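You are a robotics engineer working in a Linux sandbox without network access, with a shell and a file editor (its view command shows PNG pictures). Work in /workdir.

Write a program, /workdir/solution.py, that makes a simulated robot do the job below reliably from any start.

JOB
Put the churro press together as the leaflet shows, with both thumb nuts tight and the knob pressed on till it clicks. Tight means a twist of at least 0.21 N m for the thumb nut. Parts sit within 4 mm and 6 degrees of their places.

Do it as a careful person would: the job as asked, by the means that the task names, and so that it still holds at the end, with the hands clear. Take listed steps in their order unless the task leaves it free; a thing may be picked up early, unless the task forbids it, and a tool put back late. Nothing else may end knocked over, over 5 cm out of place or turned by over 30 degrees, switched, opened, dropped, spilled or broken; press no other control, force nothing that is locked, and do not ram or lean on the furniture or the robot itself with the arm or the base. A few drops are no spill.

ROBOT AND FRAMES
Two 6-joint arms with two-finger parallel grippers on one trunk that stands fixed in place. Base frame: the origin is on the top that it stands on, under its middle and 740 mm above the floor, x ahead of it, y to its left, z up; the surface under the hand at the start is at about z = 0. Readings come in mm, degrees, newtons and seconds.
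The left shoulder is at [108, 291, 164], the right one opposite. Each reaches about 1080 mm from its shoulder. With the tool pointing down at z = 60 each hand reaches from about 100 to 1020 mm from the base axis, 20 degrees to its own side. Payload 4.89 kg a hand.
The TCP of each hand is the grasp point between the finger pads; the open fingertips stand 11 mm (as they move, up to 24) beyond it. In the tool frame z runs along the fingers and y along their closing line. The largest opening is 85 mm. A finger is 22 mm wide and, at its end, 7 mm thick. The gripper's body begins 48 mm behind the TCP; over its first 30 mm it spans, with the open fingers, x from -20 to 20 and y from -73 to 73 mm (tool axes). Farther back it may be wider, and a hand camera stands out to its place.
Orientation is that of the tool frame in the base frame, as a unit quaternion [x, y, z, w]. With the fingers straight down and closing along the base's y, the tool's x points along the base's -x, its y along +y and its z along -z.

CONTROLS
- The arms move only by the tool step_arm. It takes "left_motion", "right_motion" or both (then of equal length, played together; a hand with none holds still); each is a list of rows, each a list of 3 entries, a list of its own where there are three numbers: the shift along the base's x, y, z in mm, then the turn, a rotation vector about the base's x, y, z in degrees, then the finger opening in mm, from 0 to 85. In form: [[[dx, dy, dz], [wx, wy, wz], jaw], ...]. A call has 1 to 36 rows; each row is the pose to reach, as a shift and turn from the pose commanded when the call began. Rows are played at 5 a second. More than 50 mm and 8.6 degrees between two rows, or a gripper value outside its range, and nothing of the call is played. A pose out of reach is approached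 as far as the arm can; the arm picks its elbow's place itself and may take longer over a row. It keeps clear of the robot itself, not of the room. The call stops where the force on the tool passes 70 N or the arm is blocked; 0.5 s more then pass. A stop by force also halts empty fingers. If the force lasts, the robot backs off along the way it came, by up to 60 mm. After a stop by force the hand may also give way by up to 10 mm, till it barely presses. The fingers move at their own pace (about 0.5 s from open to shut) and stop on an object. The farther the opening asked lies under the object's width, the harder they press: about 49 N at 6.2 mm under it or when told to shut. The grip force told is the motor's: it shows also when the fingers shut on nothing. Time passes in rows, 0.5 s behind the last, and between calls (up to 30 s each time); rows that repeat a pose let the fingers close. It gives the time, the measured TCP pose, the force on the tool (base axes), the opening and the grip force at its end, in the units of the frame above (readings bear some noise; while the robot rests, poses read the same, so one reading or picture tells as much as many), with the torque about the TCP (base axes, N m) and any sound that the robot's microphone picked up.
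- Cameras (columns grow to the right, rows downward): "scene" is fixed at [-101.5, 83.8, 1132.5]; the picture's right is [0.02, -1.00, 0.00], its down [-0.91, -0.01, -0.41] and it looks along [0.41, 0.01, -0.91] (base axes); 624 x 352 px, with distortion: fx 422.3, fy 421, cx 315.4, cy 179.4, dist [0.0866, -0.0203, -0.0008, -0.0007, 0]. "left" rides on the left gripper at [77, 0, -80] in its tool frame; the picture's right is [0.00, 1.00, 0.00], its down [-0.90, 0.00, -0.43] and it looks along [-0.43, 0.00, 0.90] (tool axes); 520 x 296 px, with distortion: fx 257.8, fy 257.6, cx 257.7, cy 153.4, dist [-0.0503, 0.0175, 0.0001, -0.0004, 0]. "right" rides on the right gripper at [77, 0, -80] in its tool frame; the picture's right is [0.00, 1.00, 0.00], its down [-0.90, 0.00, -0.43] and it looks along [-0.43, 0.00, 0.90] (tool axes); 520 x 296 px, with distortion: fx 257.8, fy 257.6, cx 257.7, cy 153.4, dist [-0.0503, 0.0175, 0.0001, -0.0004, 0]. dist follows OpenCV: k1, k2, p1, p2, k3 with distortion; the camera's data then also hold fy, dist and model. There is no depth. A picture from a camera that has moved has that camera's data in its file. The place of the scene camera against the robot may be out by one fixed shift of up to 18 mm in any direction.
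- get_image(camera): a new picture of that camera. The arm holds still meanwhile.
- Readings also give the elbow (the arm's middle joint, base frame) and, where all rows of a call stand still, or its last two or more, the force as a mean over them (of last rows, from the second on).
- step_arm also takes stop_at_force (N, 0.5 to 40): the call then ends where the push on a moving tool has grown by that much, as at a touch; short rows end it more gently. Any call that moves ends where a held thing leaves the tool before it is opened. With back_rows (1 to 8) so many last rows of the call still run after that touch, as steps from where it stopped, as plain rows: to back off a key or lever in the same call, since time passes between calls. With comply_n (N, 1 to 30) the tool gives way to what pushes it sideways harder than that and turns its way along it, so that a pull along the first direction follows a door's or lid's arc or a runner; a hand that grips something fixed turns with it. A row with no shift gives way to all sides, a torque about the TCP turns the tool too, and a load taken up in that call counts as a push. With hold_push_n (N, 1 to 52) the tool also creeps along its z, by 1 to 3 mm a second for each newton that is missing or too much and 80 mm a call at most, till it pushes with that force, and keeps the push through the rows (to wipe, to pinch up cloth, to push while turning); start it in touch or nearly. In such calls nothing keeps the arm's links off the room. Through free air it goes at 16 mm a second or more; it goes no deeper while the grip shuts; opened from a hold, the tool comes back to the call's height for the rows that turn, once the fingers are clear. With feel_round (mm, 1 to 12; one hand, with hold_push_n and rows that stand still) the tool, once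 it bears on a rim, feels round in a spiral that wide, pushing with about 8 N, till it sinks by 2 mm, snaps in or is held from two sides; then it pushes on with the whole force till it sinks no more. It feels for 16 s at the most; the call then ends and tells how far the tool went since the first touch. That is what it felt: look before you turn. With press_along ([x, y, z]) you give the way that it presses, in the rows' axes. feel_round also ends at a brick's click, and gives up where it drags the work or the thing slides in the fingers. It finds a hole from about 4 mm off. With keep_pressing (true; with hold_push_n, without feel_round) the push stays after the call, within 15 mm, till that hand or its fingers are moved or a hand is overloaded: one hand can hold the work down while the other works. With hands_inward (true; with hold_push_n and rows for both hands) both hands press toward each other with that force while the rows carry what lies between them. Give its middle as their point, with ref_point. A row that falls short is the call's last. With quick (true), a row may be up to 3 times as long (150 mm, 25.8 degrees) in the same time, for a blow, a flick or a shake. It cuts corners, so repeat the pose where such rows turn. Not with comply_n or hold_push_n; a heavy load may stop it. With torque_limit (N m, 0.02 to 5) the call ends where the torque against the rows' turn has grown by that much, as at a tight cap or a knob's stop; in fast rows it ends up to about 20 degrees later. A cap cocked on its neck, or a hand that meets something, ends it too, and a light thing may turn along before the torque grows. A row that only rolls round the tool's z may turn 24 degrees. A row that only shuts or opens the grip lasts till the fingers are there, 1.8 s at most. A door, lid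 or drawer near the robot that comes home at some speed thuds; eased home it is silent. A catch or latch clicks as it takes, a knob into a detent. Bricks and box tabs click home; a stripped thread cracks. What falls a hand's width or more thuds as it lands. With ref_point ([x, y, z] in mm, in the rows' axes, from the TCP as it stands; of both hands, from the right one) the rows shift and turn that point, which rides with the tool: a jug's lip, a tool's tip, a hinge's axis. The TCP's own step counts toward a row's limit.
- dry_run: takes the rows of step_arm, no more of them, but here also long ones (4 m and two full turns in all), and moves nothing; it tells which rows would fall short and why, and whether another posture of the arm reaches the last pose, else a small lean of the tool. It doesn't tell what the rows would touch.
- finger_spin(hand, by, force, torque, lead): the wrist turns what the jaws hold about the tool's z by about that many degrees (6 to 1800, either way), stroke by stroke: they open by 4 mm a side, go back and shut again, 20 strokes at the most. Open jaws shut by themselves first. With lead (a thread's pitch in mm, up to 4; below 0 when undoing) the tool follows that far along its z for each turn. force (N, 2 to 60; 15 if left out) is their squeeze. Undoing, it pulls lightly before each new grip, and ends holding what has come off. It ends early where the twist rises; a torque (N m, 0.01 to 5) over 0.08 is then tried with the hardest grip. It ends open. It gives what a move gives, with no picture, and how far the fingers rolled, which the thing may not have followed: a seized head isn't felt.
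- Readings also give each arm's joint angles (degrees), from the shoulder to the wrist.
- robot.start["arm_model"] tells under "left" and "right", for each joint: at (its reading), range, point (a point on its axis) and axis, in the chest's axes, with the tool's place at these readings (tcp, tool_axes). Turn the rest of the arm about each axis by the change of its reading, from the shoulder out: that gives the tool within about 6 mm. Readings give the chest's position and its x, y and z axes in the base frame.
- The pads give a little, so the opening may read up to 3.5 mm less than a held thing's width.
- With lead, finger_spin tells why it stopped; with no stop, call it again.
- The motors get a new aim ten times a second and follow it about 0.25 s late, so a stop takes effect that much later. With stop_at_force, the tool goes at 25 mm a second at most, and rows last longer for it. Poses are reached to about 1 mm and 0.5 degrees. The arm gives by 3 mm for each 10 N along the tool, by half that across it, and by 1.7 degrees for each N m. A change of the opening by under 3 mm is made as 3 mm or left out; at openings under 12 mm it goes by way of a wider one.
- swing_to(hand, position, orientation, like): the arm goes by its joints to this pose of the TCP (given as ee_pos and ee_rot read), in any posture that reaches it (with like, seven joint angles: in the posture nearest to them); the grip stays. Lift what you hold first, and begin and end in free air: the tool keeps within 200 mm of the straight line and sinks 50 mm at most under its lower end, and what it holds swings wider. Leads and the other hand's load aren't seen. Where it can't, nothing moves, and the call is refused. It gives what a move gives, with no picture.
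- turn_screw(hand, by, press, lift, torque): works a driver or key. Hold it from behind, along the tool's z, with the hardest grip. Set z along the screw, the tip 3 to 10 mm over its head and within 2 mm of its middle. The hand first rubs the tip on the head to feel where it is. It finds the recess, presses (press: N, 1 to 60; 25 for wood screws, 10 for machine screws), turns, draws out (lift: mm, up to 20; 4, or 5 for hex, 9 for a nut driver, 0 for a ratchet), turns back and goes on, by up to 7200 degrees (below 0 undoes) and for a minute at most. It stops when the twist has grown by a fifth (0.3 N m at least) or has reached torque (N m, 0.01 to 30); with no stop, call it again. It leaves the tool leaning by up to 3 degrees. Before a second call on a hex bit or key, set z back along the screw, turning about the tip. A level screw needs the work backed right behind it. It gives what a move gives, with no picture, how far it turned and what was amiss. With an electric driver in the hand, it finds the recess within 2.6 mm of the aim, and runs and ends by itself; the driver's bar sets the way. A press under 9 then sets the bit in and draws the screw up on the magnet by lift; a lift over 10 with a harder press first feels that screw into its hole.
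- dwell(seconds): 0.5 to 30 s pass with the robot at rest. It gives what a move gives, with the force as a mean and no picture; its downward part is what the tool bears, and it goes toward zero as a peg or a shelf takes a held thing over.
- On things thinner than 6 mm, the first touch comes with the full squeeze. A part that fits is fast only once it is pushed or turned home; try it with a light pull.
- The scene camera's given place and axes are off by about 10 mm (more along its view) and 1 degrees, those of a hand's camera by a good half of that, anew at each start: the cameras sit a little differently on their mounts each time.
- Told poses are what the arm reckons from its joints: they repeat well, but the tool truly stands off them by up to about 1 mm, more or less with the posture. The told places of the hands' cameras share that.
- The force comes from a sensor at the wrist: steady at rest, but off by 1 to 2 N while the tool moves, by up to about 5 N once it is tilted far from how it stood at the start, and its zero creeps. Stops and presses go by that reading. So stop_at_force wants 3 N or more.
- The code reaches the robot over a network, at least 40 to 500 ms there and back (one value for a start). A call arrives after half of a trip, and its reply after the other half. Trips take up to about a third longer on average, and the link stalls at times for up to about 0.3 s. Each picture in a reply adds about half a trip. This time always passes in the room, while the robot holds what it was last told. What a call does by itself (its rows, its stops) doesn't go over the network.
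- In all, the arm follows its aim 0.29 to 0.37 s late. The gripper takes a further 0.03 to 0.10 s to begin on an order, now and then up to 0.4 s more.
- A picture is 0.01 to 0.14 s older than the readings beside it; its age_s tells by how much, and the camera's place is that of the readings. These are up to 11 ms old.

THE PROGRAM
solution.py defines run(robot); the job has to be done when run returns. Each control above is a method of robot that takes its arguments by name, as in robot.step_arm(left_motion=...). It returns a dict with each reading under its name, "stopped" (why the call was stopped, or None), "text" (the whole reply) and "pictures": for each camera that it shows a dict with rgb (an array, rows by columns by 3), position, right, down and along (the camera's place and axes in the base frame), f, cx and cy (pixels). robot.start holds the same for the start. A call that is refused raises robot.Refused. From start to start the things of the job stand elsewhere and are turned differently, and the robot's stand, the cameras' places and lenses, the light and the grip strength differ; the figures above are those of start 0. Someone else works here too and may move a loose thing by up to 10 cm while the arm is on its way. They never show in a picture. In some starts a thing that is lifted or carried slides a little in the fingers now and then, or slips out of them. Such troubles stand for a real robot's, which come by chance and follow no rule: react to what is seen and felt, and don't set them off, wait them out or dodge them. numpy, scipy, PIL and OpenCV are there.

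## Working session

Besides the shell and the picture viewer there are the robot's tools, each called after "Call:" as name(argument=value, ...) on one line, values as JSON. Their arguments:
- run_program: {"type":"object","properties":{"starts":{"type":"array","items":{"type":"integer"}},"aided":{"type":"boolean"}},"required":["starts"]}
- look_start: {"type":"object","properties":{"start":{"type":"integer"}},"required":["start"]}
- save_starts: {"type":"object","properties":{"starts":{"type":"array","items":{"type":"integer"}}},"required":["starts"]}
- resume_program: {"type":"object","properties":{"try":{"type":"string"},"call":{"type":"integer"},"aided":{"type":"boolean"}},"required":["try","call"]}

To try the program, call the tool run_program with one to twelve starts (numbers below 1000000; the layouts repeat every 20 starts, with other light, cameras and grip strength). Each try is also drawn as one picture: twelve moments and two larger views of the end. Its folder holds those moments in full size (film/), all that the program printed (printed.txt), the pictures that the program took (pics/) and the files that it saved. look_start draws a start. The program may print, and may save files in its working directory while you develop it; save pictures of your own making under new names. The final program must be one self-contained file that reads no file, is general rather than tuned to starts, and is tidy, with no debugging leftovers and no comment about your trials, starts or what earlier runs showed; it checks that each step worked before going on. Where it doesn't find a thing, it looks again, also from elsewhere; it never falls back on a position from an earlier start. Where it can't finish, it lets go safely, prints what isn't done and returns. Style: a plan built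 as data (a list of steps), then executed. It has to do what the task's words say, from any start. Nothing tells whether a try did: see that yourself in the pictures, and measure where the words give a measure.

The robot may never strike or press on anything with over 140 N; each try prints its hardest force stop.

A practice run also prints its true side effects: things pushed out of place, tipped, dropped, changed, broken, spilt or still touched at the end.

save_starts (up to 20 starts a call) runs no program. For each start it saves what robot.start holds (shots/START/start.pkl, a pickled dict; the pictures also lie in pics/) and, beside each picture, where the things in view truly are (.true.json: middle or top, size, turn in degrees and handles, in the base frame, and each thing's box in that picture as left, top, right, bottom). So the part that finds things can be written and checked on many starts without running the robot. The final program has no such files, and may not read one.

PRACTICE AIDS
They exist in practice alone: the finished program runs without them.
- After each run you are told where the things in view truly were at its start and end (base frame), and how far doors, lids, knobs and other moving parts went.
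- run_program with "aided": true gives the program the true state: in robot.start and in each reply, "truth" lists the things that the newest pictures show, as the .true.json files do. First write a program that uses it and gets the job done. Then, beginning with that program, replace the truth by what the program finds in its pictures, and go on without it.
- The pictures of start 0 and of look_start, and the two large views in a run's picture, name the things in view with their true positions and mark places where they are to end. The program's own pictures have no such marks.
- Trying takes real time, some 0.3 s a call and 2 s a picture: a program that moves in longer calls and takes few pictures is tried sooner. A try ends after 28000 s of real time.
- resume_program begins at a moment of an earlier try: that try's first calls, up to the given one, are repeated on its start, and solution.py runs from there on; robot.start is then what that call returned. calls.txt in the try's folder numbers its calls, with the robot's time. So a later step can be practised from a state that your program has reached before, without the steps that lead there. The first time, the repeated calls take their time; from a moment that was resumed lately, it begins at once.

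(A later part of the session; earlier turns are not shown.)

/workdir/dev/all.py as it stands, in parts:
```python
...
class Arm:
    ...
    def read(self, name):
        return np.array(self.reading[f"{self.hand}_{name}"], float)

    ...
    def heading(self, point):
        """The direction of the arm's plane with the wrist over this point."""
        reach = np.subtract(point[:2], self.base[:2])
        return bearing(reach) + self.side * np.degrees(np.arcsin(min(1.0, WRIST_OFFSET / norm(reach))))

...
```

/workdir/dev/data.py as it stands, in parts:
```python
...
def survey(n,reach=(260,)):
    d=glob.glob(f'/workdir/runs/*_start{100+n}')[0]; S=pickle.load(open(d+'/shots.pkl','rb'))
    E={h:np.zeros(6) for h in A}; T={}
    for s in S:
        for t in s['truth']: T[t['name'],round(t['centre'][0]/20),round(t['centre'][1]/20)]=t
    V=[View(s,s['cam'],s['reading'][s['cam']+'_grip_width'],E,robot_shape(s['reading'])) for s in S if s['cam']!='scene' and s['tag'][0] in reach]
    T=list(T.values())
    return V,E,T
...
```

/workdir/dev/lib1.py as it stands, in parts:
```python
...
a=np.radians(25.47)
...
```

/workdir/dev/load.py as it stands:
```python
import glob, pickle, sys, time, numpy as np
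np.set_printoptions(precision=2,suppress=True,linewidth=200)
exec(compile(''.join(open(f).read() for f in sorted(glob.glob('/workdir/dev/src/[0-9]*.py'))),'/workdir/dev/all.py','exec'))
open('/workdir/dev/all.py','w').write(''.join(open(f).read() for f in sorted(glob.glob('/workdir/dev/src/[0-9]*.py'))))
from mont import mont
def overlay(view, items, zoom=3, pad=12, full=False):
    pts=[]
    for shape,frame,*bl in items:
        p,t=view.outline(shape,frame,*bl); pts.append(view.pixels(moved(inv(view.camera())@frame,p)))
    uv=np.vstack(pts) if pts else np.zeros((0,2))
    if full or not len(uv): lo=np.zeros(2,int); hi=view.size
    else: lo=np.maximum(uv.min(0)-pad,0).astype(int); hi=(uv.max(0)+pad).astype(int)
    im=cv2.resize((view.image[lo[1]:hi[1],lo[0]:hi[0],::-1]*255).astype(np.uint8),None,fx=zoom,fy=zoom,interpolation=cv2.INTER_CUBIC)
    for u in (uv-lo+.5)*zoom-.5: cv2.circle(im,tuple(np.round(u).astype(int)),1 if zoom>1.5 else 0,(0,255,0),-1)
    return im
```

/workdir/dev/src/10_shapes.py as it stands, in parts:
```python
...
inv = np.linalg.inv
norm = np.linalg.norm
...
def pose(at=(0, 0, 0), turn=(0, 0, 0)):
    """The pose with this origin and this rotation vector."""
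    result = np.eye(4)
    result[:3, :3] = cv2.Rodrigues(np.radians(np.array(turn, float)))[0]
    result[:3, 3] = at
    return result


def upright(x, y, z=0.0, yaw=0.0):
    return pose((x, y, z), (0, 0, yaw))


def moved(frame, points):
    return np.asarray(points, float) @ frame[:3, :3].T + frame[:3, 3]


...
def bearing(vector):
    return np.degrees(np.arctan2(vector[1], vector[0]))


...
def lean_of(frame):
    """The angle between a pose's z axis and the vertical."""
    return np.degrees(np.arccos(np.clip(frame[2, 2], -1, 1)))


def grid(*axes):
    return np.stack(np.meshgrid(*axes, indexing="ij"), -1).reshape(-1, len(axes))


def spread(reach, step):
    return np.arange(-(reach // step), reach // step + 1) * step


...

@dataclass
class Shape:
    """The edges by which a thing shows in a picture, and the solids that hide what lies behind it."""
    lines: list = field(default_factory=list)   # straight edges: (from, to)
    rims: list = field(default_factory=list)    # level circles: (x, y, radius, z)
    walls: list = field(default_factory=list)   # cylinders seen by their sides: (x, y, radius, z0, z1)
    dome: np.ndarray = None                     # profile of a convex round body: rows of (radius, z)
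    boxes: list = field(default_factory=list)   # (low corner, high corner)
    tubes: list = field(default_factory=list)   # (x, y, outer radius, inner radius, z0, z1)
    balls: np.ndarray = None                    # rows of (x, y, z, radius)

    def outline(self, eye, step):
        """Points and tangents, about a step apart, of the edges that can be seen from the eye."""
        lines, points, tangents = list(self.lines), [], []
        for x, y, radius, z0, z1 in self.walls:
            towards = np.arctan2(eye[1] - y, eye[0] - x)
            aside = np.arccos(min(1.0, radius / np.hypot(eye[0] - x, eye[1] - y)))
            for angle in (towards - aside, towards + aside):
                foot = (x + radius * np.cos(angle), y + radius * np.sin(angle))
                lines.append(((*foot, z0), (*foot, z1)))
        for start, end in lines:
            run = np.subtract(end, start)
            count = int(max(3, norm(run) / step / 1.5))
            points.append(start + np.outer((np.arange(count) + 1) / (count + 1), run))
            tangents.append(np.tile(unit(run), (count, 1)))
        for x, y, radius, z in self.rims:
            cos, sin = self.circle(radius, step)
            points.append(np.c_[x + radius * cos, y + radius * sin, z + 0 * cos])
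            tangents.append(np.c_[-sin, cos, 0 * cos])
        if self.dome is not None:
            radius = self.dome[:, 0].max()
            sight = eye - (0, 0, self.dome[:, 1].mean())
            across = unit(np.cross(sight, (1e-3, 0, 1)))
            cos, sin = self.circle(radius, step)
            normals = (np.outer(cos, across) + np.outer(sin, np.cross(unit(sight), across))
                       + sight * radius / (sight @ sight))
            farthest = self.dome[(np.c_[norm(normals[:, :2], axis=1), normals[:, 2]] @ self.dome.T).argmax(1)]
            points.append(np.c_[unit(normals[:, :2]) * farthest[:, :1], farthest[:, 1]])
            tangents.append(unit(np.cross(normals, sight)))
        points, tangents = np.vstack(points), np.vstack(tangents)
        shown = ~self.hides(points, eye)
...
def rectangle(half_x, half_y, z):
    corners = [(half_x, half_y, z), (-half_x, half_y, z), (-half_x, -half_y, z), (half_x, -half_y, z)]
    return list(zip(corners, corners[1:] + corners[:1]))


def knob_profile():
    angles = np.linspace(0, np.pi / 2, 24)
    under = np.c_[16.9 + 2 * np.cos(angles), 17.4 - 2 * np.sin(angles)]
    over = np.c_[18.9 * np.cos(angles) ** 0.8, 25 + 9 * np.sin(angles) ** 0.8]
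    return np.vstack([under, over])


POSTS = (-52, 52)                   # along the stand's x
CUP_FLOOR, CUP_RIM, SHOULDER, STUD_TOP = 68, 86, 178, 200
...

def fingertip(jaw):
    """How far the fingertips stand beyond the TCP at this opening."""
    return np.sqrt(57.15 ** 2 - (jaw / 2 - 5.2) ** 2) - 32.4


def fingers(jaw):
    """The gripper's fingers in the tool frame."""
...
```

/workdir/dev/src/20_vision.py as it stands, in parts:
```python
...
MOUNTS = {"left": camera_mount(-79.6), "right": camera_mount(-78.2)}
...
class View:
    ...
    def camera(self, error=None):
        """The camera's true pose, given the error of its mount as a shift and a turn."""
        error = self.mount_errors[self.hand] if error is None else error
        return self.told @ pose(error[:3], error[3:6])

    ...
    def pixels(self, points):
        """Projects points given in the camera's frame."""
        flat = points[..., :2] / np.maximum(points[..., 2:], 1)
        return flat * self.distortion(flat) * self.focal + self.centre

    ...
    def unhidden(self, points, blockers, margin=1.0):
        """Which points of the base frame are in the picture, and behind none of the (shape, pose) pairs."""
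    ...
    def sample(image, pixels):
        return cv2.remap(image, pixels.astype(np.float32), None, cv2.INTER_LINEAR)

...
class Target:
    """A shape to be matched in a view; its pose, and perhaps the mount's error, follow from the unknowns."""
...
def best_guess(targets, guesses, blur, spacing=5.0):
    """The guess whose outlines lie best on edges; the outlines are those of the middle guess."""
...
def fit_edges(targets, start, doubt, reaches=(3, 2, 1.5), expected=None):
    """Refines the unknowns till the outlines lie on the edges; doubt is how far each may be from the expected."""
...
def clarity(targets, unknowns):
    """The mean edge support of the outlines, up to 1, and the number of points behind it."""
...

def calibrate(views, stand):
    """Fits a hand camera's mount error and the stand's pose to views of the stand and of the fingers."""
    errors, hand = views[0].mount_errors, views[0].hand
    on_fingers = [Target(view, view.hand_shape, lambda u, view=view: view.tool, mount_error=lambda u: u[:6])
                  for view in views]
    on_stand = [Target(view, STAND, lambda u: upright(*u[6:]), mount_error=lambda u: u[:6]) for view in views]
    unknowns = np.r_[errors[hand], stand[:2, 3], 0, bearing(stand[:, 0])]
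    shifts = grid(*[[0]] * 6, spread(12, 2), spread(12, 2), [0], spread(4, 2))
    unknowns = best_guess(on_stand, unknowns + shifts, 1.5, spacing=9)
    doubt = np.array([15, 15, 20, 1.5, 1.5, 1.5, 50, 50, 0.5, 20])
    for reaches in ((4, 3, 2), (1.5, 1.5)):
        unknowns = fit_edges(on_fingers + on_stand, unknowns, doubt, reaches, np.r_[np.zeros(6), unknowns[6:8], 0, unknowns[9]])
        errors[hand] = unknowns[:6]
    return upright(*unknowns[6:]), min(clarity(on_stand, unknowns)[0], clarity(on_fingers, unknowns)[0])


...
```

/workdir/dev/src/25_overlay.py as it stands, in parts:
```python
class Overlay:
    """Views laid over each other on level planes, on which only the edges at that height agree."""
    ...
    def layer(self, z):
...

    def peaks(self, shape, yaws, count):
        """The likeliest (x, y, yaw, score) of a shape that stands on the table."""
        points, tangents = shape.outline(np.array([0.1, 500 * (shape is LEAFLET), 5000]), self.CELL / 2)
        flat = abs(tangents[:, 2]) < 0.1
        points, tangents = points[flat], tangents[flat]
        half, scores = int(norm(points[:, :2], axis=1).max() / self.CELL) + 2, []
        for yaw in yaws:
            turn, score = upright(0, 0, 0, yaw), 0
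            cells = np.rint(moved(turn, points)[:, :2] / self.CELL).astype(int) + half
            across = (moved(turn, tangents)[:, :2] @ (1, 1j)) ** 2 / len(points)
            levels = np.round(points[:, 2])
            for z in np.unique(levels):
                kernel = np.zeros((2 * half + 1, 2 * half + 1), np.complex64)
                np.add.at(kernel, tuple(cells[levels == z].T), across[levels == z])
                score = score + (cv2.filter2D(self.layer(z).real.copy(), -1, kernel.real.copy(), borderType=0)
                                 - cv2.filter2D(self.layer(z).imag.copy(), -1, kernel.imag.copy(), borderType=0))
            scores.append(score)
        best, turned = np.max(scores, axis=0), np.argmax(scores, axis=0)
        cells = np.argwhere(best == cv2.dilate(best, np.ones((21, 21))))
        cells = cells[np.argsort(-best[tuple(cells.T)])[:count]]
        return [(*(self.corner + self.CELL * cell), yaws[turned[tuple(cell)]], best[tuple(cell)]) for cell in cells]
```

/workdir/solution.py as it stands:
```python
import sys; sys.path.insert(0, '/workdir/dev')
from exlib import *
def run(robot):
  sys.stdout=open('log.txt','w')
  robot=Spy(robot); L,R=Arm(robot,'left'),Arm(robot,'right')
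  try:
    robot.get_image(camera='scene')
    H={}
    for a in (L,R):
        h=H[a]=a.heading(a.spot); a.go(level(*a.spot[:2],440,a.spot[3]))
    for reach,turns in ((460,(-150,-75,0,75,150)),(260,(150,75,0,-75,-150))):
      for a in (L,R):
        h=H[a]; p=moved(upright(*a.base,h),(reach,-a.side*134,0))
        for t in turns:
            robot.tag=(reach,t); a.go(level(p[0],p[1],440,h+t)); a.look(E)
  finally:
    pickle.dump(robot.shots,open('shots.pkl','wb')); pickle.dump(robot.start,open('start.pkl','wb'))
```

```bash
cd /workdir/dev; cat ex3.py ex4.py ex5.py | cut -c1-260; python - <<'EOF'
from data import *
import glob
for d in sorted(glob.glob('/workdir/runs/0[12][90]_start1*'))[:20]:
    s=pickle.load(open(d+'/start.pkl','rb'))
    class R: start=s
    print(d[-3:],*[(np.round(a.spot[:4]).astype(int).tolist(),int(a.heading(a.spot))) for a in (Arm(R,'left'),Arm(R,'right'))], Arm(R,'left').base)
EOF
tail -n 12 ../runs/016_start0/log.txt 2>/dev/null | cut -c1-300
```

```text
import sys; sys.path.insert(0, '/workdir/dev')
from lib1 import *
def pick(b,h,name,yaw,z,near=None,open_=85):
    for k in range(3):
        c=np.array(b.truth(name,near,h if k else 'scene')['centre'])
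        if k==0: b.move(h,[c[0],c[1],260],tool(yaw),jaw=open_)
        if k==1:
            b.move(h,[c[0],c[1],z+90]); b.snap(h,name); b.move(h,[c[0],c[1],z+40]); b.snap(h,name)
    b.move(h,[c[0],c[1],z+40]); b.move(h,[c[0],c[1],z]); b.snap(h,name); b.move(h,jaw=0); b.snap(h,name+' held')
    b.move(h,[c[0],c[1],300]); b.snap(h,name+' held')
    return c
def put(b,h,c,yaw,z):
    b.move(h,[c[0],c[1],300],tool(yaw)); b.move(h,[c[0],c[1],z+10]); b.move(h,[c[0],c[1],z-3],stop_at_force=5); b.move(h,jaw=85); b.move(h,[c[0],c[1],300])
def run(robot):
  b = Bot(robot)
  try:
    C = np.array([260., 50., 0])
    b.move('right', [400, -300, 380], tool(0))
    b.move('left', [400, 300, 380], tool(0))
    for j in (85, 60, 40, 20, 85):
        b.move('left', jaw=j); b.snap('left', 'jaw')
    for yaw,pitch in ((0,0),(0,-22),(-45,0),(-90,15),(-135,0),(-170,0)):
        b.aim('left', C+[0,0,90], yaw, pitch, 255, 'base')
    b.move('left', [400, 300, 380], tool(-60))
    b.move('left', [430, 70, 480], tool(-90, 65))
    b.move('right', [430, -150, 440], tool(-90), jaw=50); b.snap('left','hand')
    b.move('right', [430, -150, 440], tool(0), jaw=50); b.snap('left','hand')
    b.move('left', [430, 70, 400], tool(-90, 85))
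    for name,z,yaw in (('plunger knob',38,135),('thumb nut',25,0)):
        c=pick(b,'right',name,yaw,z,np.array([250,-255]))
        b.move('right', [430, -100, 430], tool(0)); b.snap('left',name+' side')
        b.move('right', [430, -100, 410], tool(90,40)); b.snap('left',name+' under')
        b.move('right', [350, -200, 400], tool(45))
        put(b,'right',c,yaw,z)
    b.move('left', [400, 300, 380], tool(-20))
    b.move('right', [430, -70, 400], tool(90, 85))
    for name,z,yaw in (('star nozzle',36,-90),('plunger',160,0)):
        c=pick(b,'left',name,yaw,z)
        b.move('left', [c[0],c[1], 450]);b.move('left', [430, 120, 430 if z<100 else 560], tool(0)); b.snap('right',name+' side')
        if z<100: b.move('left', [430, 100, 410], tool(-90,40)); b.snap('right',name+' under')
        else: b.move('left', [430, 120, 450], tool(0)); b.snap('right',name+' side')
        b.move('left', [350, 250, 450], tool(-45))
        put(b,'left',c,yaw,z)
  finally:
    b.save()
import sys; sys.path.insert(0, '/workdir/dev')
from lib1 import *
def run(robot):
  b = Bot(robot)
  try:
    h='right'
    P=np.array([260.7,49.6,260])
    b.move(h,P,tool(90),jaw=0); b.snap(h)
    for d in ([.3,0,0],[.6,0,0],[1,0,0],[.5,0,0],[0,0,0],[0,.5,0],[0,1,0],[0,0,0],[0,0,-5],[0,0,-10],[0,0,-20],[0,0,0],[0,0,-20]):
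        b.move(h,P+d); b.snap(h,str(d))
    b.move(h,P+[0,0,-40],stop_at_force=5); b.snap(h,'slow')
    b.move(h,P+[0,0,-20],step=2); b.snap(h,'slow')
    b.move(h,P+[0,0,-40],step=2); b.snap(h,'slow')
    b.move(h,P)
    for name,xy,z,yaw in (('stud',[0,-52],230,0),('cup',[29,0],120,35),('table',[-30,-180],35,0)):
        q=P+[*xy,0]; b.move(h,q,tool(yaw)); b.move(h,[*q[:2],z]); 
        r=b.move(h,[*q[:2],z-20],step=1,stop_at_force=4); print(name,r[h+'_ee_pos'],r[h+'_contact_force']); b.snap(h,name)
        r=robot.dwell(seconds=1); print(name,r[h+'_ee_pos'],r[h+'_contact_force'])
        b.move(h,q)
    print(robot.dry_run(right_motion=[[[-250,100,-200],[0,0,0],50]])['text'])
    print(robot.dry_run(right_motion=[[[-50,100,0],[0,0,0],50]]))
  finally:
    b.save()
import sys; sys.path.insert(0, '/workdir/dev')
from load import *
class Spy:
    def __init__(s, r): s.r=r; s.start=r.start; s.Refused=r.Refused; s.shots=[]; s.last=r.start; s.tag=''; s.truth=r.start.get('truth')
    def __getattr__(s, name):
        def call(**kw):
            out=getattr(s.r,name)(**kw)
            if name=='get_image':
                c=kw['camera']; s.truth=out.get('truth')
                s.shots.append(dict(out['pictures'][c],cam=c,tag=s.tag,truth=s.truth,reading={k:v for k,v in s.last.items() if k!='pictures'}))
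            elif name!='dry_run':
                s.last=out; h=kw.get('hand') or ('left' if 'left_motion' in kw else 'right')
                ex={k:v for k,v in out.items() if k not in ('stopped','text','t','truth','pictures') and not k.startswith(('left_','right_','chest','left joints','right joints','stopped in'))}
                print(f"  {out['t']} {name} {h[0]}",{k:v for k,v in kw.items() if 'motion' not in k} or '',out[h+'_ee_pos'],'F',out[h+'_contact_force'],'T',out[h+'_wrist_torque'],'w',out[h+'_grip_width'],out[h+'_grip_force'],(out['stopped'] or '')[:100],ex or 
            return out
        return call
E={h:np.zeros(6) for h in ('left','right')}
def true(robot,name,near=None):
    T=[t for t in robot.truth if t['name']==name]
    if near is not None: T.sort(key=lambda t:norm(np.array(t['centre'][:2])-near[:2]))
    return T[0]
def calib(arm,stand):
    V=[]
    for dy,pitch in ((-100,0),(-20,-20),(30,10),(110,-10),(0,0)):
        s=level(0,0,0,arm.heading(stand[:3,3])+dy,pitch); cam=hand_pose(s)@FLIP@MOUNTS[arm.hand]
        s[:3]=stand[:3,3]+(0,0,90)-cam[:3,3]-cam[:3,2]*265
        arm.go(s); V.append(arm.look(E))
    calibrate_roughly(V[:3]); st,q=calibrate(V,stand); print('CAL',E[arm.hand],st[:3,3],bearing(st[:,0]),q); return st
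def pick(robot,arm,name,shape,top,width,tipz,yaw,near=None):
    robot.tag=name
    c=true(robot,name,near)['centre']; s=level(c[0],c[1],330,arm.yaw_within_reach(c,yaw))
    arm.go(shifted(arm.spot,330-arm.spot[2]),s); arm.set_jaw(min(85,width+24))
    z=tipz+fingertip(width)
    for h in (top+70,top+32):
        for k in range(3):
            arm.go(level(c[0],c[1],h,s[3])); v=arm.look(E); t=true(robot,name,c)
            far=norm(np.subtract(t['centre'][:2],c[:2]))>5; c=t['centre']
            if not far: break
            print('MOVED',c)
        T=[Target(v,shape,lambda u:upright(u[0],u[1],0,u[2]))]
        u=fit_edges(T,[c[0],c[1],t['yaw']],np.array([5,5,5])); print('FIT',name,u,c,t['yaw'],clarity(T,u)); c=u
    if shape is YOKE: s[3]+=wrapped(u[2]-s[3],180)
    arm.go(level(c[0],c[1],h,s[3])); arm.feel_down(z); arm.set_jaw(max(0,width-8)); arm.look(E)
    arm.go(shifted(arm.spot,30),stride=10); arm.go(shifted(arm.spot,250),stride=30)
    return z
def inhand(v,shape,z,bl=()):
    base=v.tool@FLIP; pl=lambda u:base@pose(u[:3],u[3:])@pose((0,0,-z))
    T=[Target(v,shape,pl,bl)]
    u=best_guess(T,grid(spread(6,1.5),[0],spread(12,1.5),[0],spread(9,3),[0]),1.2)
    u=fit_edges(T,u,np.array([5,.5,10,.7,5,.7]),expected=np.zeros(6)); print('HELD',u,clarity(T,u))
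    return pose(u[:3],u[3:])@pose((0,0,-z))
def bring(robot,arm,shape,z,stand,x,hover,yaw,bl=()):
    g=moved(stand,(x,0,0)); yaw=arm.yaw_within_reach(g,yaw)
    arm.go(level(g[0],g[1],max(arm.spot[2],270+z),arm.spot[3]) if False else shifted(arm.spot,max(0,270+z-arm.spot[2])),level(g[0],g[1],270+z,yaw),stride=30)
    arm.feel_down(hover+z); v=arm.look(E); H=inhand(v,shape,z)
    T=[Target(v,STAND,lambda u:stand@upright(*u),[(shape,v.tool@FLIP@H),*bl])]
    u=fit_edges(T,np.zeros(4),np.array([1,1,.3,.5]),(2,1.5)); print('STAND',u,clarity(T,u))
    st=stand@upright(*u/2)
    g=moved(st,(x,0,hover)); s=spot_of(upright(*g,yaw)@inv(H),yaw); print('AIM',s, s-arm.spot)
    arm.go(s); return s[2]-hover
def run(robot):
  robot=Spy(robot); t0=time.time()
  try:
    L,R=Arm(robot,'left'),Arm(robot,'right')
    stand=upright(260,50,0,90)
    R.go(level(450,-330,400,0)); L.go(level(400,300,400,0)); SL=calib(L,stand)
    z=pick(robot,L,'star nozzle',NOZZLE,23,50,17,-80)
    dz=bring(robot,L,NOZZLE,z,SL,0,80,-55)
    L.feel_down(dz+64,stride=1); print('bottom at',L.spot[2]-dz)
    L.go(shifted(L.spot,.7)); L.set_jaw(60); L.look(E); L.go(shifted(L.spot,150),stop_at_force=10); L.look(E)
    L.go(level(400,400,400,0)); R.go(level(350,-100,400,0)); SR=calib(R,stand)
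    z=pick(robot,R,'press barrel',BARREL,100,51,70,0)
    dz=bring(robot,R,BARREL,z,SR,0,94,55)
    R.feel_down(dz+70,stride=1); print('bottom at',R.spot[2]-dz)
    R.set_jaw(65); R.go(shifted(R.spot,100),stop_at_force=10); R.look(E)
    R.go(level(450,-330,400,0))
    z=pick(robot,L,'plunger',PLUNGER,165,10,130,-30)
    dz=bring(robot,L,PLUNGER,z,SL,0,186,-20,[(BARREL,SL@pose((0,0,76)))])
    if not L.feel_down(dz+165,stride=1): L.feel_down(dz+85); L.feel_down(dz+70,stride=1)
    print('bottom at',L.spot[2]-dz)
    L.set_jaw(40); L.go(shifted(L.spot,60),stop_at_force=10); L.look(E)
    pickle.dump((E,SL,SR),open('/workdir/dev/state0.pkl','wb'))
    print('real',time.time()-t0)
  finally:
    pickle.dump(robot.shots,open('shots.pkl','wb'))
100 ([610, 355, 342, 0], 7) ([556, -70, 387, 0], 22) [ 59.9 420.2 164.2]
101 ([635, 134, 272, 0], -14) ([654, -282, 272, 0], 0) [ 59.9 420.  164.2]
102 ([524, 200, 346, 0], -10) ([512, -228, 332, 0], 7) [ 59.8 420.  163.9]
103 ([558, 55, 362, 0], -23) ([479, -293, 439, 0], -1) [ 60.1 420.  163.9]
104 ([584, 290, 345, 0], 0) ([454, -137, 418, 0], 19) [ 60.  419.9 164. ]
105 ([513, 282, 390, 0], 0) ([472, 51, 390, 0], 36) [ 60.  420.1 164. ]
106 ([489, 614, 347, 0], 40) ([388, 3, 429, 0], 37) [ 59.9 420.1 163.8]
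107 ([400, 473, 411, 0], 31) ([388, 16, 341, 0], 38) [ 60.  419.9 164.1]
108 ([522, 204, 396, 0], -9) ([514, -224, 342, 0], 7) [ 60.  420.1 164. ]
109 ([471, 304, 393, 0], 2) ([464, -98, 366, 0], 23) [ 59.8 420.2 164. ]
110 ([557, 69, 360, 0], -22) ([466, -432, 337, 0], -21) [ 60. 420. 164.]
111 ([295, 770, 366, 0], 74) ([466, 89, 357, 0], 39) [ 59.9 420.2 163.9]
112 ([466, 312, 407, 0], 3) ([473, -42, 416, 0], 28) [ 60.  420.  163.9]
113 ([430, 361, 383, 0], 11) ([560, 11, 346, 0], 28) [ 60.1 420.1 163.9]
114 ([518, 217, 373, 0], -8) ([515, -222, 368, 0], 7) [ 60.1 420.  164. ]
115 ([560, -36, 357, 0], -30) ([496, -544, 438, 0], -33) [ 60.2 419.8 164. ]
116 ([496, 374, 410, 0], 11) ([465, -98, 393, 0], 23) [ 59.9 419.9 163.9]
117 ([557, 66, 344, 0], -22) ([471, -365, 364, 0], -11) [ 59.8 420.1 164.1]
118 ([609, 392, 353, 0], 11) ([513, -282, 353, 0], 0) [ 59.9 420.1 163.9]
119 ([509, 236, 429, 0], -6) ([528, -188, 385, 0], 11) [ 60.  420.  164.1]
```

```bash
cd /workdir; ls runs/015_start0 runs/016_start0 runs/018_start0 | head -40; for r in 015 016 017 018; do echo == $r; tail -n 14 runs/${r}_start0/printed.txt | cut -c1-330; done
```

```text
runs/015_start0:
calls.txt
film
film.png
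pics
printed.txt
shots.pkl
solution.py

runs/016_start0:
calls.txt
film
film.png
pics
printed.txt
shots.pkl
solution.py

runs/018_start0:
calls.txt
film
film.png
pics
printed.txt
shots.pkl
solution.py
== 015
  362.5 finger_spin r {'hand': 'right', 'by': 720, 'force': 20, 'torque': 0.3, 'lead': 1.25} [260.1, -2.1, 219.0] F [-0.1, 0.1, -0.5] T [-0.01, -0.03, -0.02] w 44.0 0.0  {'fingers rolled': 720.0, 'strokes': 6}
right_ee_rot: [-0.002, 1.0, 0.021, 0.004]
right_contact_force: [-0.1, 0.1, -0.5]
right_mean force: [-0.33, -0.08, -0.35]
right_wrist_torque: [-0.01, -0.03, -0.02]
right_grip_width: 44.0
right_grip_force: 0.0
right_joint angles: [46.9, -4.9, 0.0, 114.4, 111.5, 88.7, 46.7]
right_elbow: [29.9, -441.9, 587.1]
chest position: [0.2, -0.1, 164.1]
chest axes: [[1.0, 0.0, 0.0], [0.0, 1.0, 0.0], [0.0, 0.0, 1.0]]
fingers rolled: 720.0
strokes: 6
[{'name': 'thumb nut', 'centre': [260.0, -2.0, 202.0], 'size': [30.0, 30.0, 15.0], 'yaw': 74.0, 'tilt': 0, 'foot_top_z': [195.0, 210.0]}]
== 016
stopped in row 8 (right hand): the torque grew by the amount asked; the commanded pose is now the measured one
[([260.0, -2.0, 199.0], 155.0, 0, [191.0, 206.0])]
  417.2 step_arm r  [260.5, -2.0, 219.1] F [-0.2, -0.8, 1.4] T [-0.03, 0.03, 0.01] w 29.2 47.5  
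  418.2 step_arm r  [260.5, -2.0, 219.1] F [-0.1, 0.4, 0.3] T [-0.13, -0.15, 0.22] w 29.2 46.8  
76.51512485898104 75.80571352115618
  419.2 step_arm r  [260.5, -2.0, 219.1] F [-0.2, -0.3, 0.6] T [0.09, 0.09, 0.28] w 29.2 47.6  
73.58030560976644 72.80571352115618
  420.2 step_arm r  [260.5, -2.0, 219.1] F [0.1, 0.6, 0.3] T [-0.16, -0.31, 0.34] w 29.2 47.2  
70.62314604687506 69.80571352115618
  421.2 step_arm r  [260.5, -2.0, 219.0] F [0.8, -1.2, 0.7] T [0.12, 0.18, 0.38] w 29.2 47.3  
67.82556494530974 66.80571352115618
  422.2 step_arm r  [260.5, -2.0, 219.0] F [0.4, -0.2, 0.2] T [-0.02, -0.02, 0.58] w 29.2 47.4  
65.25103414300438 63.80571352115618
[([260.0, -2.0, 199.0], 142.0, 0, [191.0, 206.0])]
== 017
  488.3 step_arm r  [260.5, -2.2, 219.2] F [0.4, -0.5, 0.4] T [0.06, 0.01, 0.55] w 30.0 49.2  
    [0.25, 0.01, -0.15, 0.22] 20.73330294287811 21.251034143004375
  494.2 step_arm r  [260.4, -2.2, 219.1] F [0.4, -0.7, 0.5] T [0.07, 0.03, 0.39] w 30.0 48.8  
    [0.31, 0.24, -0.13, -0.02] 16.9088699578613 17.251034143004375
[([260.0, -2.0, 199.0], 136.0, 0, [191.0, 206.0])]
  500.4 step_arm r  [260.3, -2.2, 218.9] F [0.1, 0.0, 0.4] T [-0.09, -0.04, 0.3] w 30.0 48.9  
    [0.14, -0.02, -0.09, -0.18] 12.744668268545695 13.251034143004375
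  506.3 step_arm r  [260.2, -2.2, 218.7] F [0.1, 0.3, 0.8] T [-0.07, -0.01, 0.2] w 29.6 48.9  
    [-0.08, -0.19, -0.26, -0.01] 8.375056086208474 9.251034143004375
  513.0 step_arm r  [260.1, -2.3, 218.7] F [-0.9, 1.3, 0.2] T [-0.23, -0.14, 0.03] w 29.2 47.4  
    [-0.35, -0.33, 0.08, -0.18] 4.127903599950997 5.251034143004375
  518.9 step_arm r  [260.0, -2.2, 219.0] F [0.1, -0.4, 0.4] T [0.07, 0.02, 0.42] w 28.8 47.0  
    [0.39, 0.05, 0.08, 0.1] 1.0313797173193393 1.2510341430043752
[([260.0, -2.0, 199.0], 136.0, 0, [191.0, 206.0])]
== 018
  469.5 step_arm r  [260.6, 49.7, 268.6] F [-2.0, -2.1, 27.8] T [-0.1, 0.07, 0.01] w 38.0 45.6  
   cmd 230.073774698053 meas 231.47377469805303
  470.5 step_arm r  [260.6, 50.1, 267.6] F [-2.2, -2.6, 30.5] T [-0.2, 0.09, -0.01] w 38.0 45.9  {'heard': 'snap'}
   cmd 228.573774698053 meas 230.47377469805303
  471.5 step_arm r  [260.4, 50.4, 267.6] F [-1.6, -3.1, 32.3] T [-0.19, 0.09, -0.03] w 38.0 45.7  
   cmd 227.073774698053 meas 230.47377469805303
  472.5 step_arm r  [260.5, 50.4, 267.5] F [-1.7, -3.2, 36.6] T [-0.24, 0.05, -0.02] w 38.0 46.0  
   cmd 225.573774698053 meas 230.373774698053
  473.5 step_arm r  [260.8, 50.5, 267.4] F [-3.3, -2.9, 38.8] T [-0.16, 0.03, -0.01] w 38.0 46.4  
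   cmd 230.273774698053 meas 230.273774698053
  474.6 step_arm r  [260.4, 50.5, 267.2] F [-1.8, -3.1, 41.0] T [-0.12, 0.05, 0.0] w 38.0 45.9  
   cmd 228.773774698053 meas 230.073774698053
[([261.0, 50.0, 162.0], -80.0, 0, [79.0, 244.0]), ([261.0, 51.0, 247.0], -18.0, 0, [230.0, 264.0])]
  475.9 step_arm r  [260.4, 50.5, 267.2] F [-1.8, -2.9, 40.8] T [-0.14, 0.01, -0.02] w 38.0 45.6  
```

```bash
cd /workdir; tail -n +2 runs/016_start0/solution.py; tail -n +2 runs/018_start0/solution.py; grep -h -o "stopped in.*" runs/0*/printed.txt | sed 's/row [0-9]*/row N/' | sort | uniq -c | cut -c1-250; grep -h -i "out of reach" runs/0*/printed.txt | head -3 | cut -c1-500
```

```text
from exlib import *
def run(robot):
  robot,L,R,SL,SR=resumed(robot)
  def nut():
    robot.get_image(camera='right'); print([(t['centre'],t['yaw'],t['tilt'],t['foot_top_z']) for t in robot.truth if 'nut' in t['name'] and t['centre'][2]>100])
  try:
    R.jaw=24.; R.spot=np.array([260.7,-2.43,226.9,90,0,0]); 
    R.go(shifted(R.spot,-1,50))
    for k in range(30):
        s=R.spot.copy()
        stop=R.play([s]+[shifted(s,0,-10*i) for i in range(1,11)],[25]*11,torque_limit=0.1)
        if stop: print(robot.last['text']); break
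        s=R.spot.copy()
        R.play([s]+[shifted(s,0,20*i) for i in range(1,6)]+[shifted(s,-.35,100)],[38]*7)
        if k%6==0: nut()
    nut()
    R.set_jaw(21)
    for k in range(14):
        R.go(shifted(R.spot,0,-3)); print(R.measured()[3],R.spot[3])
        if abs(R.read('wrist_torque')[2])>.45: break
    nut()
  finally:
    pickle.dump(robot.shots,open('shots.pkl','wb'))
from exlib import *
def run(robot):
  robot,L,R,SL,SR=resumed(robot)
  def knob():
    R.look(E); print([(t['centre'],t['yaw'],t['tilt'],t['foot_top_z']) for t in robot.truth if 'plunger' in t['name']])
  try:
    R.set_jaw(45); R.go(shifted(R.spot,90),stop_at_force=10); R.look(E)
    z=pick(robot,R,'plunger knob',KNOB,34,37.6,14,150)
    bl=[(BARREL,SR@pose((0,0,79))),(PLUNGER,SR@pose((0,0,79))),(YOKE,SR@pose((0,0,179)))]
    dz=bring(robot,R,KNOB,z,SR,0,254,0,bl)
    knob()
    R.feel_down(dz+220,stride=1); print('bottom at',R.spot[2]-dz, dz); knob()
    for k in range(14):
        R.go(shifted(R.spot,-1.5)); print('   cmd',R.spot[2]-dz,'meas',R.measured()[2]-dz)
        if R.read('contact_force')[2]>52: break
    knob()
    R.go(R.spot)
  finally:
    pickle.dump(robot.shots,open('shots.pkl','wb'))
      3 stopped in row N (left hand): the force on the tool changed by as much as was asked; the commanded  
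      1 stopped in row N (left hand): the force on the tool changed by as much as was asked; the commanded pose now lies on the row's line, as far along as the tool got F [-0.5, 0.6, -0.4] T [-0.09, -0.1, 0.01] w 49.2 43.5 t 149.8 {'stopped in row 1 
      1 stopped in row N (left hand): the force on the tool changed by as much as was asked; the commanded pose now lies on the row's line, as far along as the tool got F [0.0, 0.2, 1.3] T [-0.04, -0.08, 0.0] w 10.0 48.9 t 178.6 {'stopped in row 1 (l
      1 stopped in row N (right hand): the arm was blocked (forearm on something outside); the commanded pose is now the measured one F [-0.3, -0.2, -0.4] w 84.8 t 64.7 []
      6 stopped in row N (right hand): the force on the tool changed by as much as was asked; the commanded 
      1 stopped in row N (right hand): the force on the tool changed by as much as was asked; the commanded pose now lies on the row's line, as far along as the tool got F [-0.1, -0.1, -0.1] T [0.01, -0.01, -0.01] w 37.6 49.1 t 73.5 {'stopped in row 
      1 stopped in row N (right hand): the force on the tool changed by as much as was asked; the commanded pose now lies on the row's line, as far along as the tool got F [-0.3, 0.2, 0.6] T [-0.01, -0.03, 0.01] w 0.0 35.7 t 36.9 {'stopped in row 9 (
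      1 stopped in row N (right hand): the force on the tool passed its limit at 151 N (the readings are from after the stop); the commanded pose is now the measured one F [0.5, -3.6, 1.4] T [0.29, 0.05, 0.03] w 0.0 36.4 t 43.4 {'stops so far': '1, t
      1 stopped in row N (right hand): the torque grew by the amount asked; the commanded pose is now the me 
      1 stopped in row N (right hand): the torque grew by the amount asked; the commanded pose is now the measured one
  179.5 step_arm l  [66.4, -159.2, 330.3] F [-0.2, 0.7, 0.9] T [-0.08, -0.03, 0.01] w 40.0 0.1  {'left hand out of reach, approached as far as the arm can': 'row 6 (row 6: the arm would meet the other arm; short by 8.0 mm and 2.0 degrees)'}
  181.9 step_arm l  [65.6, -158.9, 327.8] F [0.0, 0.4, 1.0] T [-0.06, -0.01, 0.02] w 56.0 0.1  {'left hand out of reach, approached as far as the arm can': 'row 1 (row 1: the arm would meet the other arm; short by 40.0 mm and 3.0 degrees)'}
  183.3 step_arm l  [65.6, -158.9, 326.7] F [0.2, 0.8, 0.9] T [-0.11, 0.03, 0.02] w 56.0 0.0  {'left hand out of reach, approached as far as the arm can': 'row 1 (row 1: the arm would meet the other arm; short by 40.0 mm and 3.0 degrees)'}
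```

```bash
cd /workdir/dev; cp -r src src_v0; python - <<'EOF'
s=open('src/10_shapes.py').read()
a=s.index('POSTS = (-52'); b=s.index('def fingertip')
new='''@dataclass(eq=False)
class Kind(Shape):
    """A sort of loose thing; its frame has the origin at its foot and z up as it stands on the table."""
    name: str = ""
    radius: float = 0       # of the footprint
    height: float = 0
    face: tuple = None      # (radius, z) of a circle on which its colour shows
    tint: tuple = None      # bounds of log ratios to the table's colour: green, red to green, blue to green
    width: float = 0        # between the jaws
    grip: float = 0         # the fingertips' height over the foot
    round: bool = True

    def hold(self, slant=0.0):
        """The pose of a hand that holds the thing, slanted about the jaws' closing line, in the thing's frame."""
        bite = min((self.height - self.grip) / 2, 15)
        return pose((0, 0, self.grip + bite), (0, -slant, 0)) @ pose((0, 0, fingertip(self.width) - bite))

    def middle(self, frame):
        return moved(frame, (0, 0, self.height / 2))


POSTS = (-52, 52)           # along the stand's x
BRASS = ((-0.4, -0.25, -1), (0.7, 0.25, -0.05))

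STAND = Shape(
    lines=rectangle(80.1, 58, 3) + rectangle(65.9, 34.8, 68) + rectangle(65.9, 34.8, 58.5),
    rims=[(0, 0, 32, 85.5), (0, 0, 26.1, 85.5), (0, 0, 26.1, 68), (0, 0, 16.6, 68)]
    + [(x, 0, 7.5, 177.8) for x in POSTS],
    walls=[(x, 0, 7.5, 72, 177) for x in POSTS] + [(x, 0, 3.9, 180, 197) for x in POSTS],
    boxes=[((-80, -58, 0), (80, 58, 3)), ((-66, -35, 58.5), (66, 35, 68))],
    tubes=[(0, 0, 32, 26.1, 67, 85.5)] + [(x, 0, 7.5, 0, 0, 177.8) for x in POSTS]
    + [(x, 0, 4, 0, 177, 200) for x in POSTS])
LEAFLET = Shape(
    lines=[((-210, 97, 1), (210, 97, 1))] + [((x, 97, 1), (x, 0, 264)) for x in (-210, 210)],
    boxes=[((-210, -97 + k * 9.6, 0), (210, 97 - k * 9.6, 26.5 * (k + 1))) for k in range(10)])
NOZZLE = Kind(
    name="nozzle", radius=25, height=23, face=(17, 23), tint=BRASS, width=50, grip=17,
    rims=[(0, 0, 25, 23), (0, 0, 25, 15)], tubes=[(0, 0, 25, 0, 15, 23), (0, 0, 12, 0, 0, 16)])
BARREL = Kind(
    name="barrel", radius=25, height=100, face=(12, 90), tint=((-2, -0.25, -0.15), (0, 0.25, 0.35)), width=50, grip=70,
    rims=[(0, 0, 25.3, 97.5), (0, 0, 22.2, 97.5), (0, 0, 25.3, 0)], walls=[(0, 0, 25.3, 0, 97)],
    tubes=[(0, 0, 25.3, 22.2, 0, 97.5)])
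PLUNGER = Kind(
    name="plunger", radius=21, height=165, face=(14, 17), tint=((0, -0.3, 0.05), (1.2, 0.05, 0.4)), width=10, grip=130,
    rims=[(0, 0, 21.3, 17), (0, 0, 21.3, 0.5), (0, 0, 4.8, 162.5)], walls=[(0, 0, 4.8, 17, 162)],
    tubes=[(0, 0, 21.3, 0, 0.5, 17), (0, 0, 4.8, 0, 16, 162.5)])
YOKE = Kind(
    name="yoke", radius=68, height=12, face=(11, 12), tint=((-2, 0.25, -0.3), (0.5, 2, 0.3)), width=32, grip=2.5,
    round=False, lines=rectangle(67.7, 15.9, 12) + rectangle(67.7, 15.9, 0),
    rims=[(0, 0, 5.8, 12)] + [(x, 0, 4.6, 12) for x in POSTS], boxes=[((-67.7, -15.9, 0), (67.7, 15.9, 12))])
NUT = Kind(
    name="thumb nut", radius=15, height=15, face=(10, 14), tint=BRASS, width=29.6, grip=4,
    rims=[(0, 0, 14.85, 14.2), (0, 0, 14.85, 3.5), (0, 0, 4.1, 14.2)], tubes=[(0, 0, 14.85, 0, 3.5, 14.2)])
KNOB = Kind(
    name="knob", radius=19, height=34, face=(12, 28), tint=((-3, -0.25, -0.05), (-0.3, 0.15, 0.4)), width=38, grip=14,
    rims=[(0, 0, 10.8, 0)], walls=[(0, 0, 10.8, 0, 15)], dome=knob_profile(),
    tubes=[(0, 0, 10.8, 0, 0, 17), (0, 0, 17, 0, 17, 27)])
RING = Kind(
    name="wooden ring", radius=36, height=20, face=(26, 20), tint=((-1, 0.1, -0.3), (0.1, 0.5, 0.1)),
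    rims=[(0, 0, 36, 20), (0, 0, 17, 20), (0, 0, 36, 0)], tubes=[(0, 0, 36, 17, 0, 20)])


'''
s=s[:a]+new+s[b:]
s=s.replace('''@dataclass
class Shape:''','''@dataclass(eq=False)
class Shape:''')
s=s.replace('''def upright(x, y''','''def upright(x, y''')
open('src/10_shapes.py','w').write(s)

s=open('src/20_vision.py').read()
a=s.index('def calibrate(views')
new='''@dataclass
class Match:
    frame: np.ndarray
    merit: float    # up to 1: how well the pictures bear the pose out
    count: int      # of the edge points in view


def refine(views, shape, frame, doubt, blockers=(), about=None):
    """Fits a shape's pose, which may be off by the doubts along and round the axes of the frame `about`."""
    about = pose(frame[:3, 3]) if about is None else about
    free, inner = np.eye(6)[np.nonzero(doubt)], inv(about) @ frame

    def place(unknowns):
        return about @ pose(*np.split(unknowns @ free, 2)) @ inner

    targets = [Target(view, shape, place, blockers) for view in views]
    guesses = grid(*map(spread, free @ doubt, free @ (1.5, 1.5, 1.5, 3, 3, 3)))
    unknowns = fit_edges(targets, best_guess(targets, guesses, 1.2), free @ doubt, (2.5, 2, 1.5), np.zeros(len(free)))
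    return Match(place(unknowns), *clarity(targets, unknowns))


def calibrate_roughly(views):
    """Finds the shift of a hand camera on its mount from where the fingers show."""
    errors, hand = views[0].mount_errors, views[0].hand
    targets = [Target(view, view.hand_shape, lambda u, view=view: view.tool, mount_error=lambda u: np.r_[u, 0, 0, 0])
               for view in views]
    shift = best_guess(targets, grid(spread(18, 1.5), spread(18, 1.5), spread(30, 3)), 2.0, spacing=3)
    errors[hand] = np.r_[shift, 0, 0, 0]
    errors[hand] = np.r_[fit_edges(targets, shift, 10.0, (4, 3, 2)), 0, 0, 0]


def calibrate(views, stand, blockers=()):
    """Fits a hand camera's mount error and the stand's pose to views of the stand and of the fingers."""
    error = views[0].mount_errors[views[0].hand]
    on_fingers = [Target(view, view.hand_shape, lambda u, view=view: view.tool, mount_error=lambda u: u[:6])
                  for view in views]
    on_stand = [Target(view, STAND, lambda u: upright(*u[6:]), blockers, lambda u: u[:6]) for view in views]
    tcp = inv(MOUNTS[views[0].hand])[:3, 3]
    turns = grid(spread(1.6, 0.4), spread(1.6, 0.4), [0])
    swings = np.c_[np.cross(tcp, np.radians(turns)), turns, np.zeros((len(turns), 4))]
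    shifts = grid(*[[0]] * 6, spread(10, 2.5), spread(10, 2.5), [0], [0])
    guesses = np.r_[error, stand[:2, 3], 0, bearing(stand[:, 0])] + (swings[:, None] + shifts).reshape(-1, 10)
    unknowns = best_guess(on_stand, guesses, 1.2, spacing=9)
    unknowns = best_guess(on_stand, unknowns + grid(*[[0]] * 6, spread(2, 1), spread(2, 1), [0], spread(4, 1)), 1.0)
    doubt = np.array([15, 15, 20, 1.5, 1.5, 1.5, 50, 50, 0.5, 20])
    for reaches in ((3, 2.5, 2), (1.5, 1.5)):
        expected = unknowns * (0, 0, 0, 0, 0, 0, 1, 1, 0, 1)
        unknowns = fit_edges(on_fingers + on_stand, unknowns, doubt, reaches, expected)
    (merit, count), (finger_merit, _) = clarity(on_stand, unknowns), clarity(on_fingers, unknowns)
    return unknowns[:6], Match(upright(*unknowns[6:]), min(merit, finger_merit), count)
'''
open('src/20_vision.py','w').write(s[:a]+new)

s=open('src/25_overlay.py').read()
a=s.index('    def peaks')
new='''    def peaks(self, shape, yaws, count, rest=np.eye(4), apart=20):
        """The likeliest poses of a shape that rests on the table."""
        points, tangents = shape.outline(moved(inv(rest), (1, 1, 5000)), self.CELL / 2)
        points, tangents = moved(rest, points), tangents @ rest[:3, :3].T
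        flat = abs(tangents[:, 2]) < 0.5
        points, tangents = points[flat], tangents[flat]
        half, scores = int(norm(points[:, :2], axis=1).max() / self.CELL) + 2, []
        levels = np.round(points[:, 2] / 4) * 4
        for yaw in yaws:
            turn, score = upright(0, 0, 0, yaw), 0
            cells = np.rint(moved(turn, points)[:, :2] / self.CELL).astype(int) + half
            across = (moved(turn, tangents)[:, :2] @ (1, 1j)) ** 2 / len(points)
            for z in np.unique(levels):
                kernel = np.zeros((2 * half + 1, 2 * half + 1), np.complex64)
                np.add.at(kernel, tuple(cells[levels == z].T), across[levels == z])
                score = score + (cv2.filter2D(self.layer(z).real.copy(), -1, kernel.real.copy(), borderType=0)
                                 - cv2.filter2D(self.layer(z).imag.copy(), -1, kernel.imag.copy(), borderType=0))
            scores.append(score)
        best, turned = np.max(scores, axis=0), np.argmax(scores, axis=0)
        cells = np.argwhere((best == cv2.dilate(best, np.ones((apart + 1, apart + 1)))) & (best > 0.15))
        cells = cells[np.argsort(-best[tuple(cells.T)])[:count]]
        return [upright(*(self.corner + self.CELL * cell), 0, yaws[turned[tuple(cell)]]) @ rest for cell in cells]


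def off_colour(views, kind, frame, blockers):
    """How far the colour of a thing at this pose, set against the table round it, lies outside its kind's."""
    circle = np.c_[(*Shape.circle(10, 2.5), np.zeros(25))]
    face = moved(frame, circle * kind.face[0] + (0, 0, kind.face[1]))
    table = circle * (kind.radius + 14) + face.mean(0) * (1, 1, 0)
    ratios = []
    for view in views:
        shown = [points[view.unhidden(points, [*blockers, *view.in_the_way])] for points in (face, table)]
        if min(map(len, shown)) > 6:
            inside, outside = (np.median(view.sample(view.image, view.pixels(moved(inv(view.camera()), [points])))[0], 0)
                               for points in shown)
            red, green, blue = np.log((inside + 0.02) / (outside + 0.02))
            ratios.append((green, red - green, blue - green))
    tint = np.median(ratios, axis=0) if ratios else kind.tint[0]
    return abs(tint - np.clip(tint, *kind.tint)).sum()


def recognise(views, kind, frame, blockers, doubt):
    """Matches a thing that rests on the table at about this pose, by its outline and its colour."""
    about = pose(moved(frame, (0, 0, kind.face[1])))
    turn = 0 if kind.round and lean_of(frame) < 1 else 5
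    match = refine(views, kind, frame, (doubt, doubt, 0, 0, 0, turn), blockers, about)
    match.merit -= 0.5 * off_colour(views, kind, match.frame, blockers)
    return match


def find_leaflet(views, overlay, blockers):
    """The leaflet is found by the foot of its front page, then by where its side edges rise from that."""
    matches = []
    for foot in overlay.peaks(LEAFLET, np.arange(0, 180, 1.5), 8, pose((0, -97, 0)), apart=120):
        for frame in (foot, foot @ upright(0, 194, 0, 180)):
            targets = [Target(view, LEAFLET, lambda u: frame @ upright(u[0], u[1], 0, u[2]), blockers) for view in views]
            unknowns = best_guess(targets, grid(spread(150, 3), [0], [0]), 1.5, spacing=9)
            unknowns = fit_edges(targets, unknowns, np.array([10, 10, 3]), (3, 2))
            matches.append(Match(targets[0].place(unknowns), *clarity(targets, unknowns)))
    return max(matches, key=lambda match: match.merit * match.count / (match.count + 60), default=None)
'''
s=s[:a]+new
open('src/25_overlay.py','w').write(s)
EOF
cat > t3.py <<'EOF'
from data import *
for n in map(int,sys.argv[1:]):
    V,E,T=survey(n); t0=time.time()
    for h in A: calibrate_roughly([v for v in V if v.hand==h][:3])
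    t1=time.time()
    O=Overlay(V,[],(300,0),(350,450),2.0)
    P=O.peaks(STAND,np.arange(0,180,5),3); t2=time.time(); r=[]
    for h in A:
        E[h],m=calibrate([v for v in V if v.hand==h],P[0]); s=m.frame; r+=[*s[:2,3],bearing(s[:,0]),m.merit,m.count]
    pickle.dump((E,s),open(f'/workdir/work/cal{n}.pkl','wb')); t3=time.time()
    O=Overlay(V,[(STAND,s)],(250,0),(520,760),1.2)
    m=find_leaflet(V,O,[(STAND,s)])
    t=[t for t in T if t['name']=='leaflet']
    print(n,np.array(r),'leaf',np.r_[m.frame[:2,3],bearing(m.frame[:,0])-180,m.merit,m.count],t and (t[0]['centre'][:2],t[0]['yaw']),np.diff([t0,t1,t2,t3,time.time()]).round(),flush=True)
EOF
export OMP_NUM_THREADS=1; (python t3.py 0 1 2 3 4 5 6 7 8 9 > /tmp/a.txt 2>&1 &  python t3.py 10 11 12 13 14 15 16 17 18 19 > /tmp/b.txt 2>&1; wait); cat /tmp/a.txt /tmp/b.txt | tr -s ' '
```

```text
0 [260.54 49.89 90.05 0.69 706. 258.39 50.55 90.2 0.67 683. ] leaf [547.96 26.97 -92.02 0.86 349. ] ([546.0, 27.0], -92.0) [2. 2. 3. 4.]
1 [ 360.43 149.49 89.81 0.56 1234. 360.7 147.8 89.99 0.59 451. ] leaf [662.4 139.02 -86.04 0.87 232. ] ([659.0, 141.0], -86.0) [2. 2. 2. 4.]
2 [359.49 1.48 90.07 0.64 684. 360.35 3.83 89.85 0.65 667. ] leaf [631.36 90.49 -85.8 0.77 287. ] ([630.0, 90.0], -86.0) [2. 2. 3. 4.]
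3 [ 360.78 -150.07 90.35 0.63 563. 360.76 -151. 89.92 0.67 1063. ] leaf [ 670.81 -121.94 -88.69 0.85 257. ] ([668.0, -124.0], -89.0) [2. 2. 3. 4.]
4 [361.25 50.74 90.06 0.69 715. 359.12 50.12 90.18 0.7 698. ] leaf [666.75 0.54 -91.73 0.86 294. ] ([664.0, 0.0], -92.0) [2. 2. 2. 4.]
5 [360.25 101.52 90.21 0.67 883. 358.98 100.42 89.97 0.67 607. ] leaf [645.02 102.28 -94.72 0.91 257. ] ([643.0, 100.0], -95.0) [2. 2. 2. 5.]
6 [311.04 100.37 90.1 0.7 542. 302.97 92.73 89.61 0.52 637. ] leaf [ 211.5 835.93 -359.9 0.92 126. ] ([590.0, 87.0], -90.0) [2. 2. 2. 4.]
7 [310.04 100.54 89.91 0.67 584. 310.63 100.27 89.88 0.72 616. ] leaf [612.3 195.67 -87.38 0.84 313. ] ([610.0, 195.0], -87.0) [2. 2. 2. 4.]
8 [261.42 50.66 90.3 0.65 914. 260.04 51.43 90.02 0.69 653. ] leaf [552.94 123.74 -90.02 0.78 353. ] ([550.0, 123.0], -90.0) [2. 2. 3. 4.]
9 [308.38 99.62 90.07 0.65 950. 308.06 100.23 90.06 0.65 619. ] leaf [589.18 42.91 -87.44 0.83 325. ] ([589.0, 44.0], -87.0) [2. 2. 3. 4.]
10 [361.38 -48.79 90.24 0.66 713. 359.51 -50.7 90.08 0.62 618. ] leaf [671.29 33.89 -91.06 0.78 257. ] ([668.0, 43.0], -91.0) [2. 2. 2. 4.]
11 [258.3 152.24 89.6 0.42 189. 260.73 149.75 89.83 0.61 440. ] leaf [568.22 186.48 -92.42 0.81 244. ] ([567.0, 191.0], -93.0) [2. 2. 2. 4.]
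12 [360.1 51.34 90.25 0.66 747. 354.12 51.01 91.01 0.61 659. ] leaf [ 373. 786.54 -359.85 0.96 104. ] ([670.0, 17.0], -92.0) [2. 2. 2. 5.]
13 [259.56 100.57 89.89 0.67 704. 259.42 99.56 89.92 0.63 668. ] leaf [555.63 172.08 -90.17 0.82 307. ] ([555.0, 177.0], -90.0) [2. 2. 2. 4.]
14 [360.45 100.04 89.96 0.6 953. 359.33 99.9 89.99 0.65 554. ] leaf [665.3 169.46 -86.05 0.88 221. ] ([663.0, 170.0], -86.0) [2. 2. 2. 5.]
15 [359.68 -0.34 89.9 0.6 753. 360.53 -4.64 89.57 0.61 359. ] leaf [630.29 -54.98 -88.21 0.73 259. ] ([628.0, -47.0], -88.0) [2. 2. 2. 5.]
16 [140.34 51.15 90.05 0.72 595. 140.49 49.93 90. 0.67 752. ] leaf [ 341.63 -685.84 -180.19 0.93 107. ] [] [2. 2. 2. 4.]
17 [309.96 0.02 90.06 0.63 855. 309.86 -0.81 90.12 0.67 559. ] leaf [586.02 -54.5 -90.79 0.83 350. ] ([584.0, -54.0], -91.0) [2. 2. 2. 4.]
18 [309.9 49.61 90.02 0.67 732. 308.62 50.07 90.13 0.7 619. ] leaf [581.33 -60.55 -97.78 0.84 344. ] ([580.0, -60.0], -98.0) [2. 2. 2. 4.]
19 [260.67 -1.17 90.02 0.7 776. 260.2 -0.31 90.17 0.64 775. ] leaf [550.99 -40.64 -89.78 0.85 391. ] ([549.0, -40.0], -90.0) [2. 2. 2. 4.]
```

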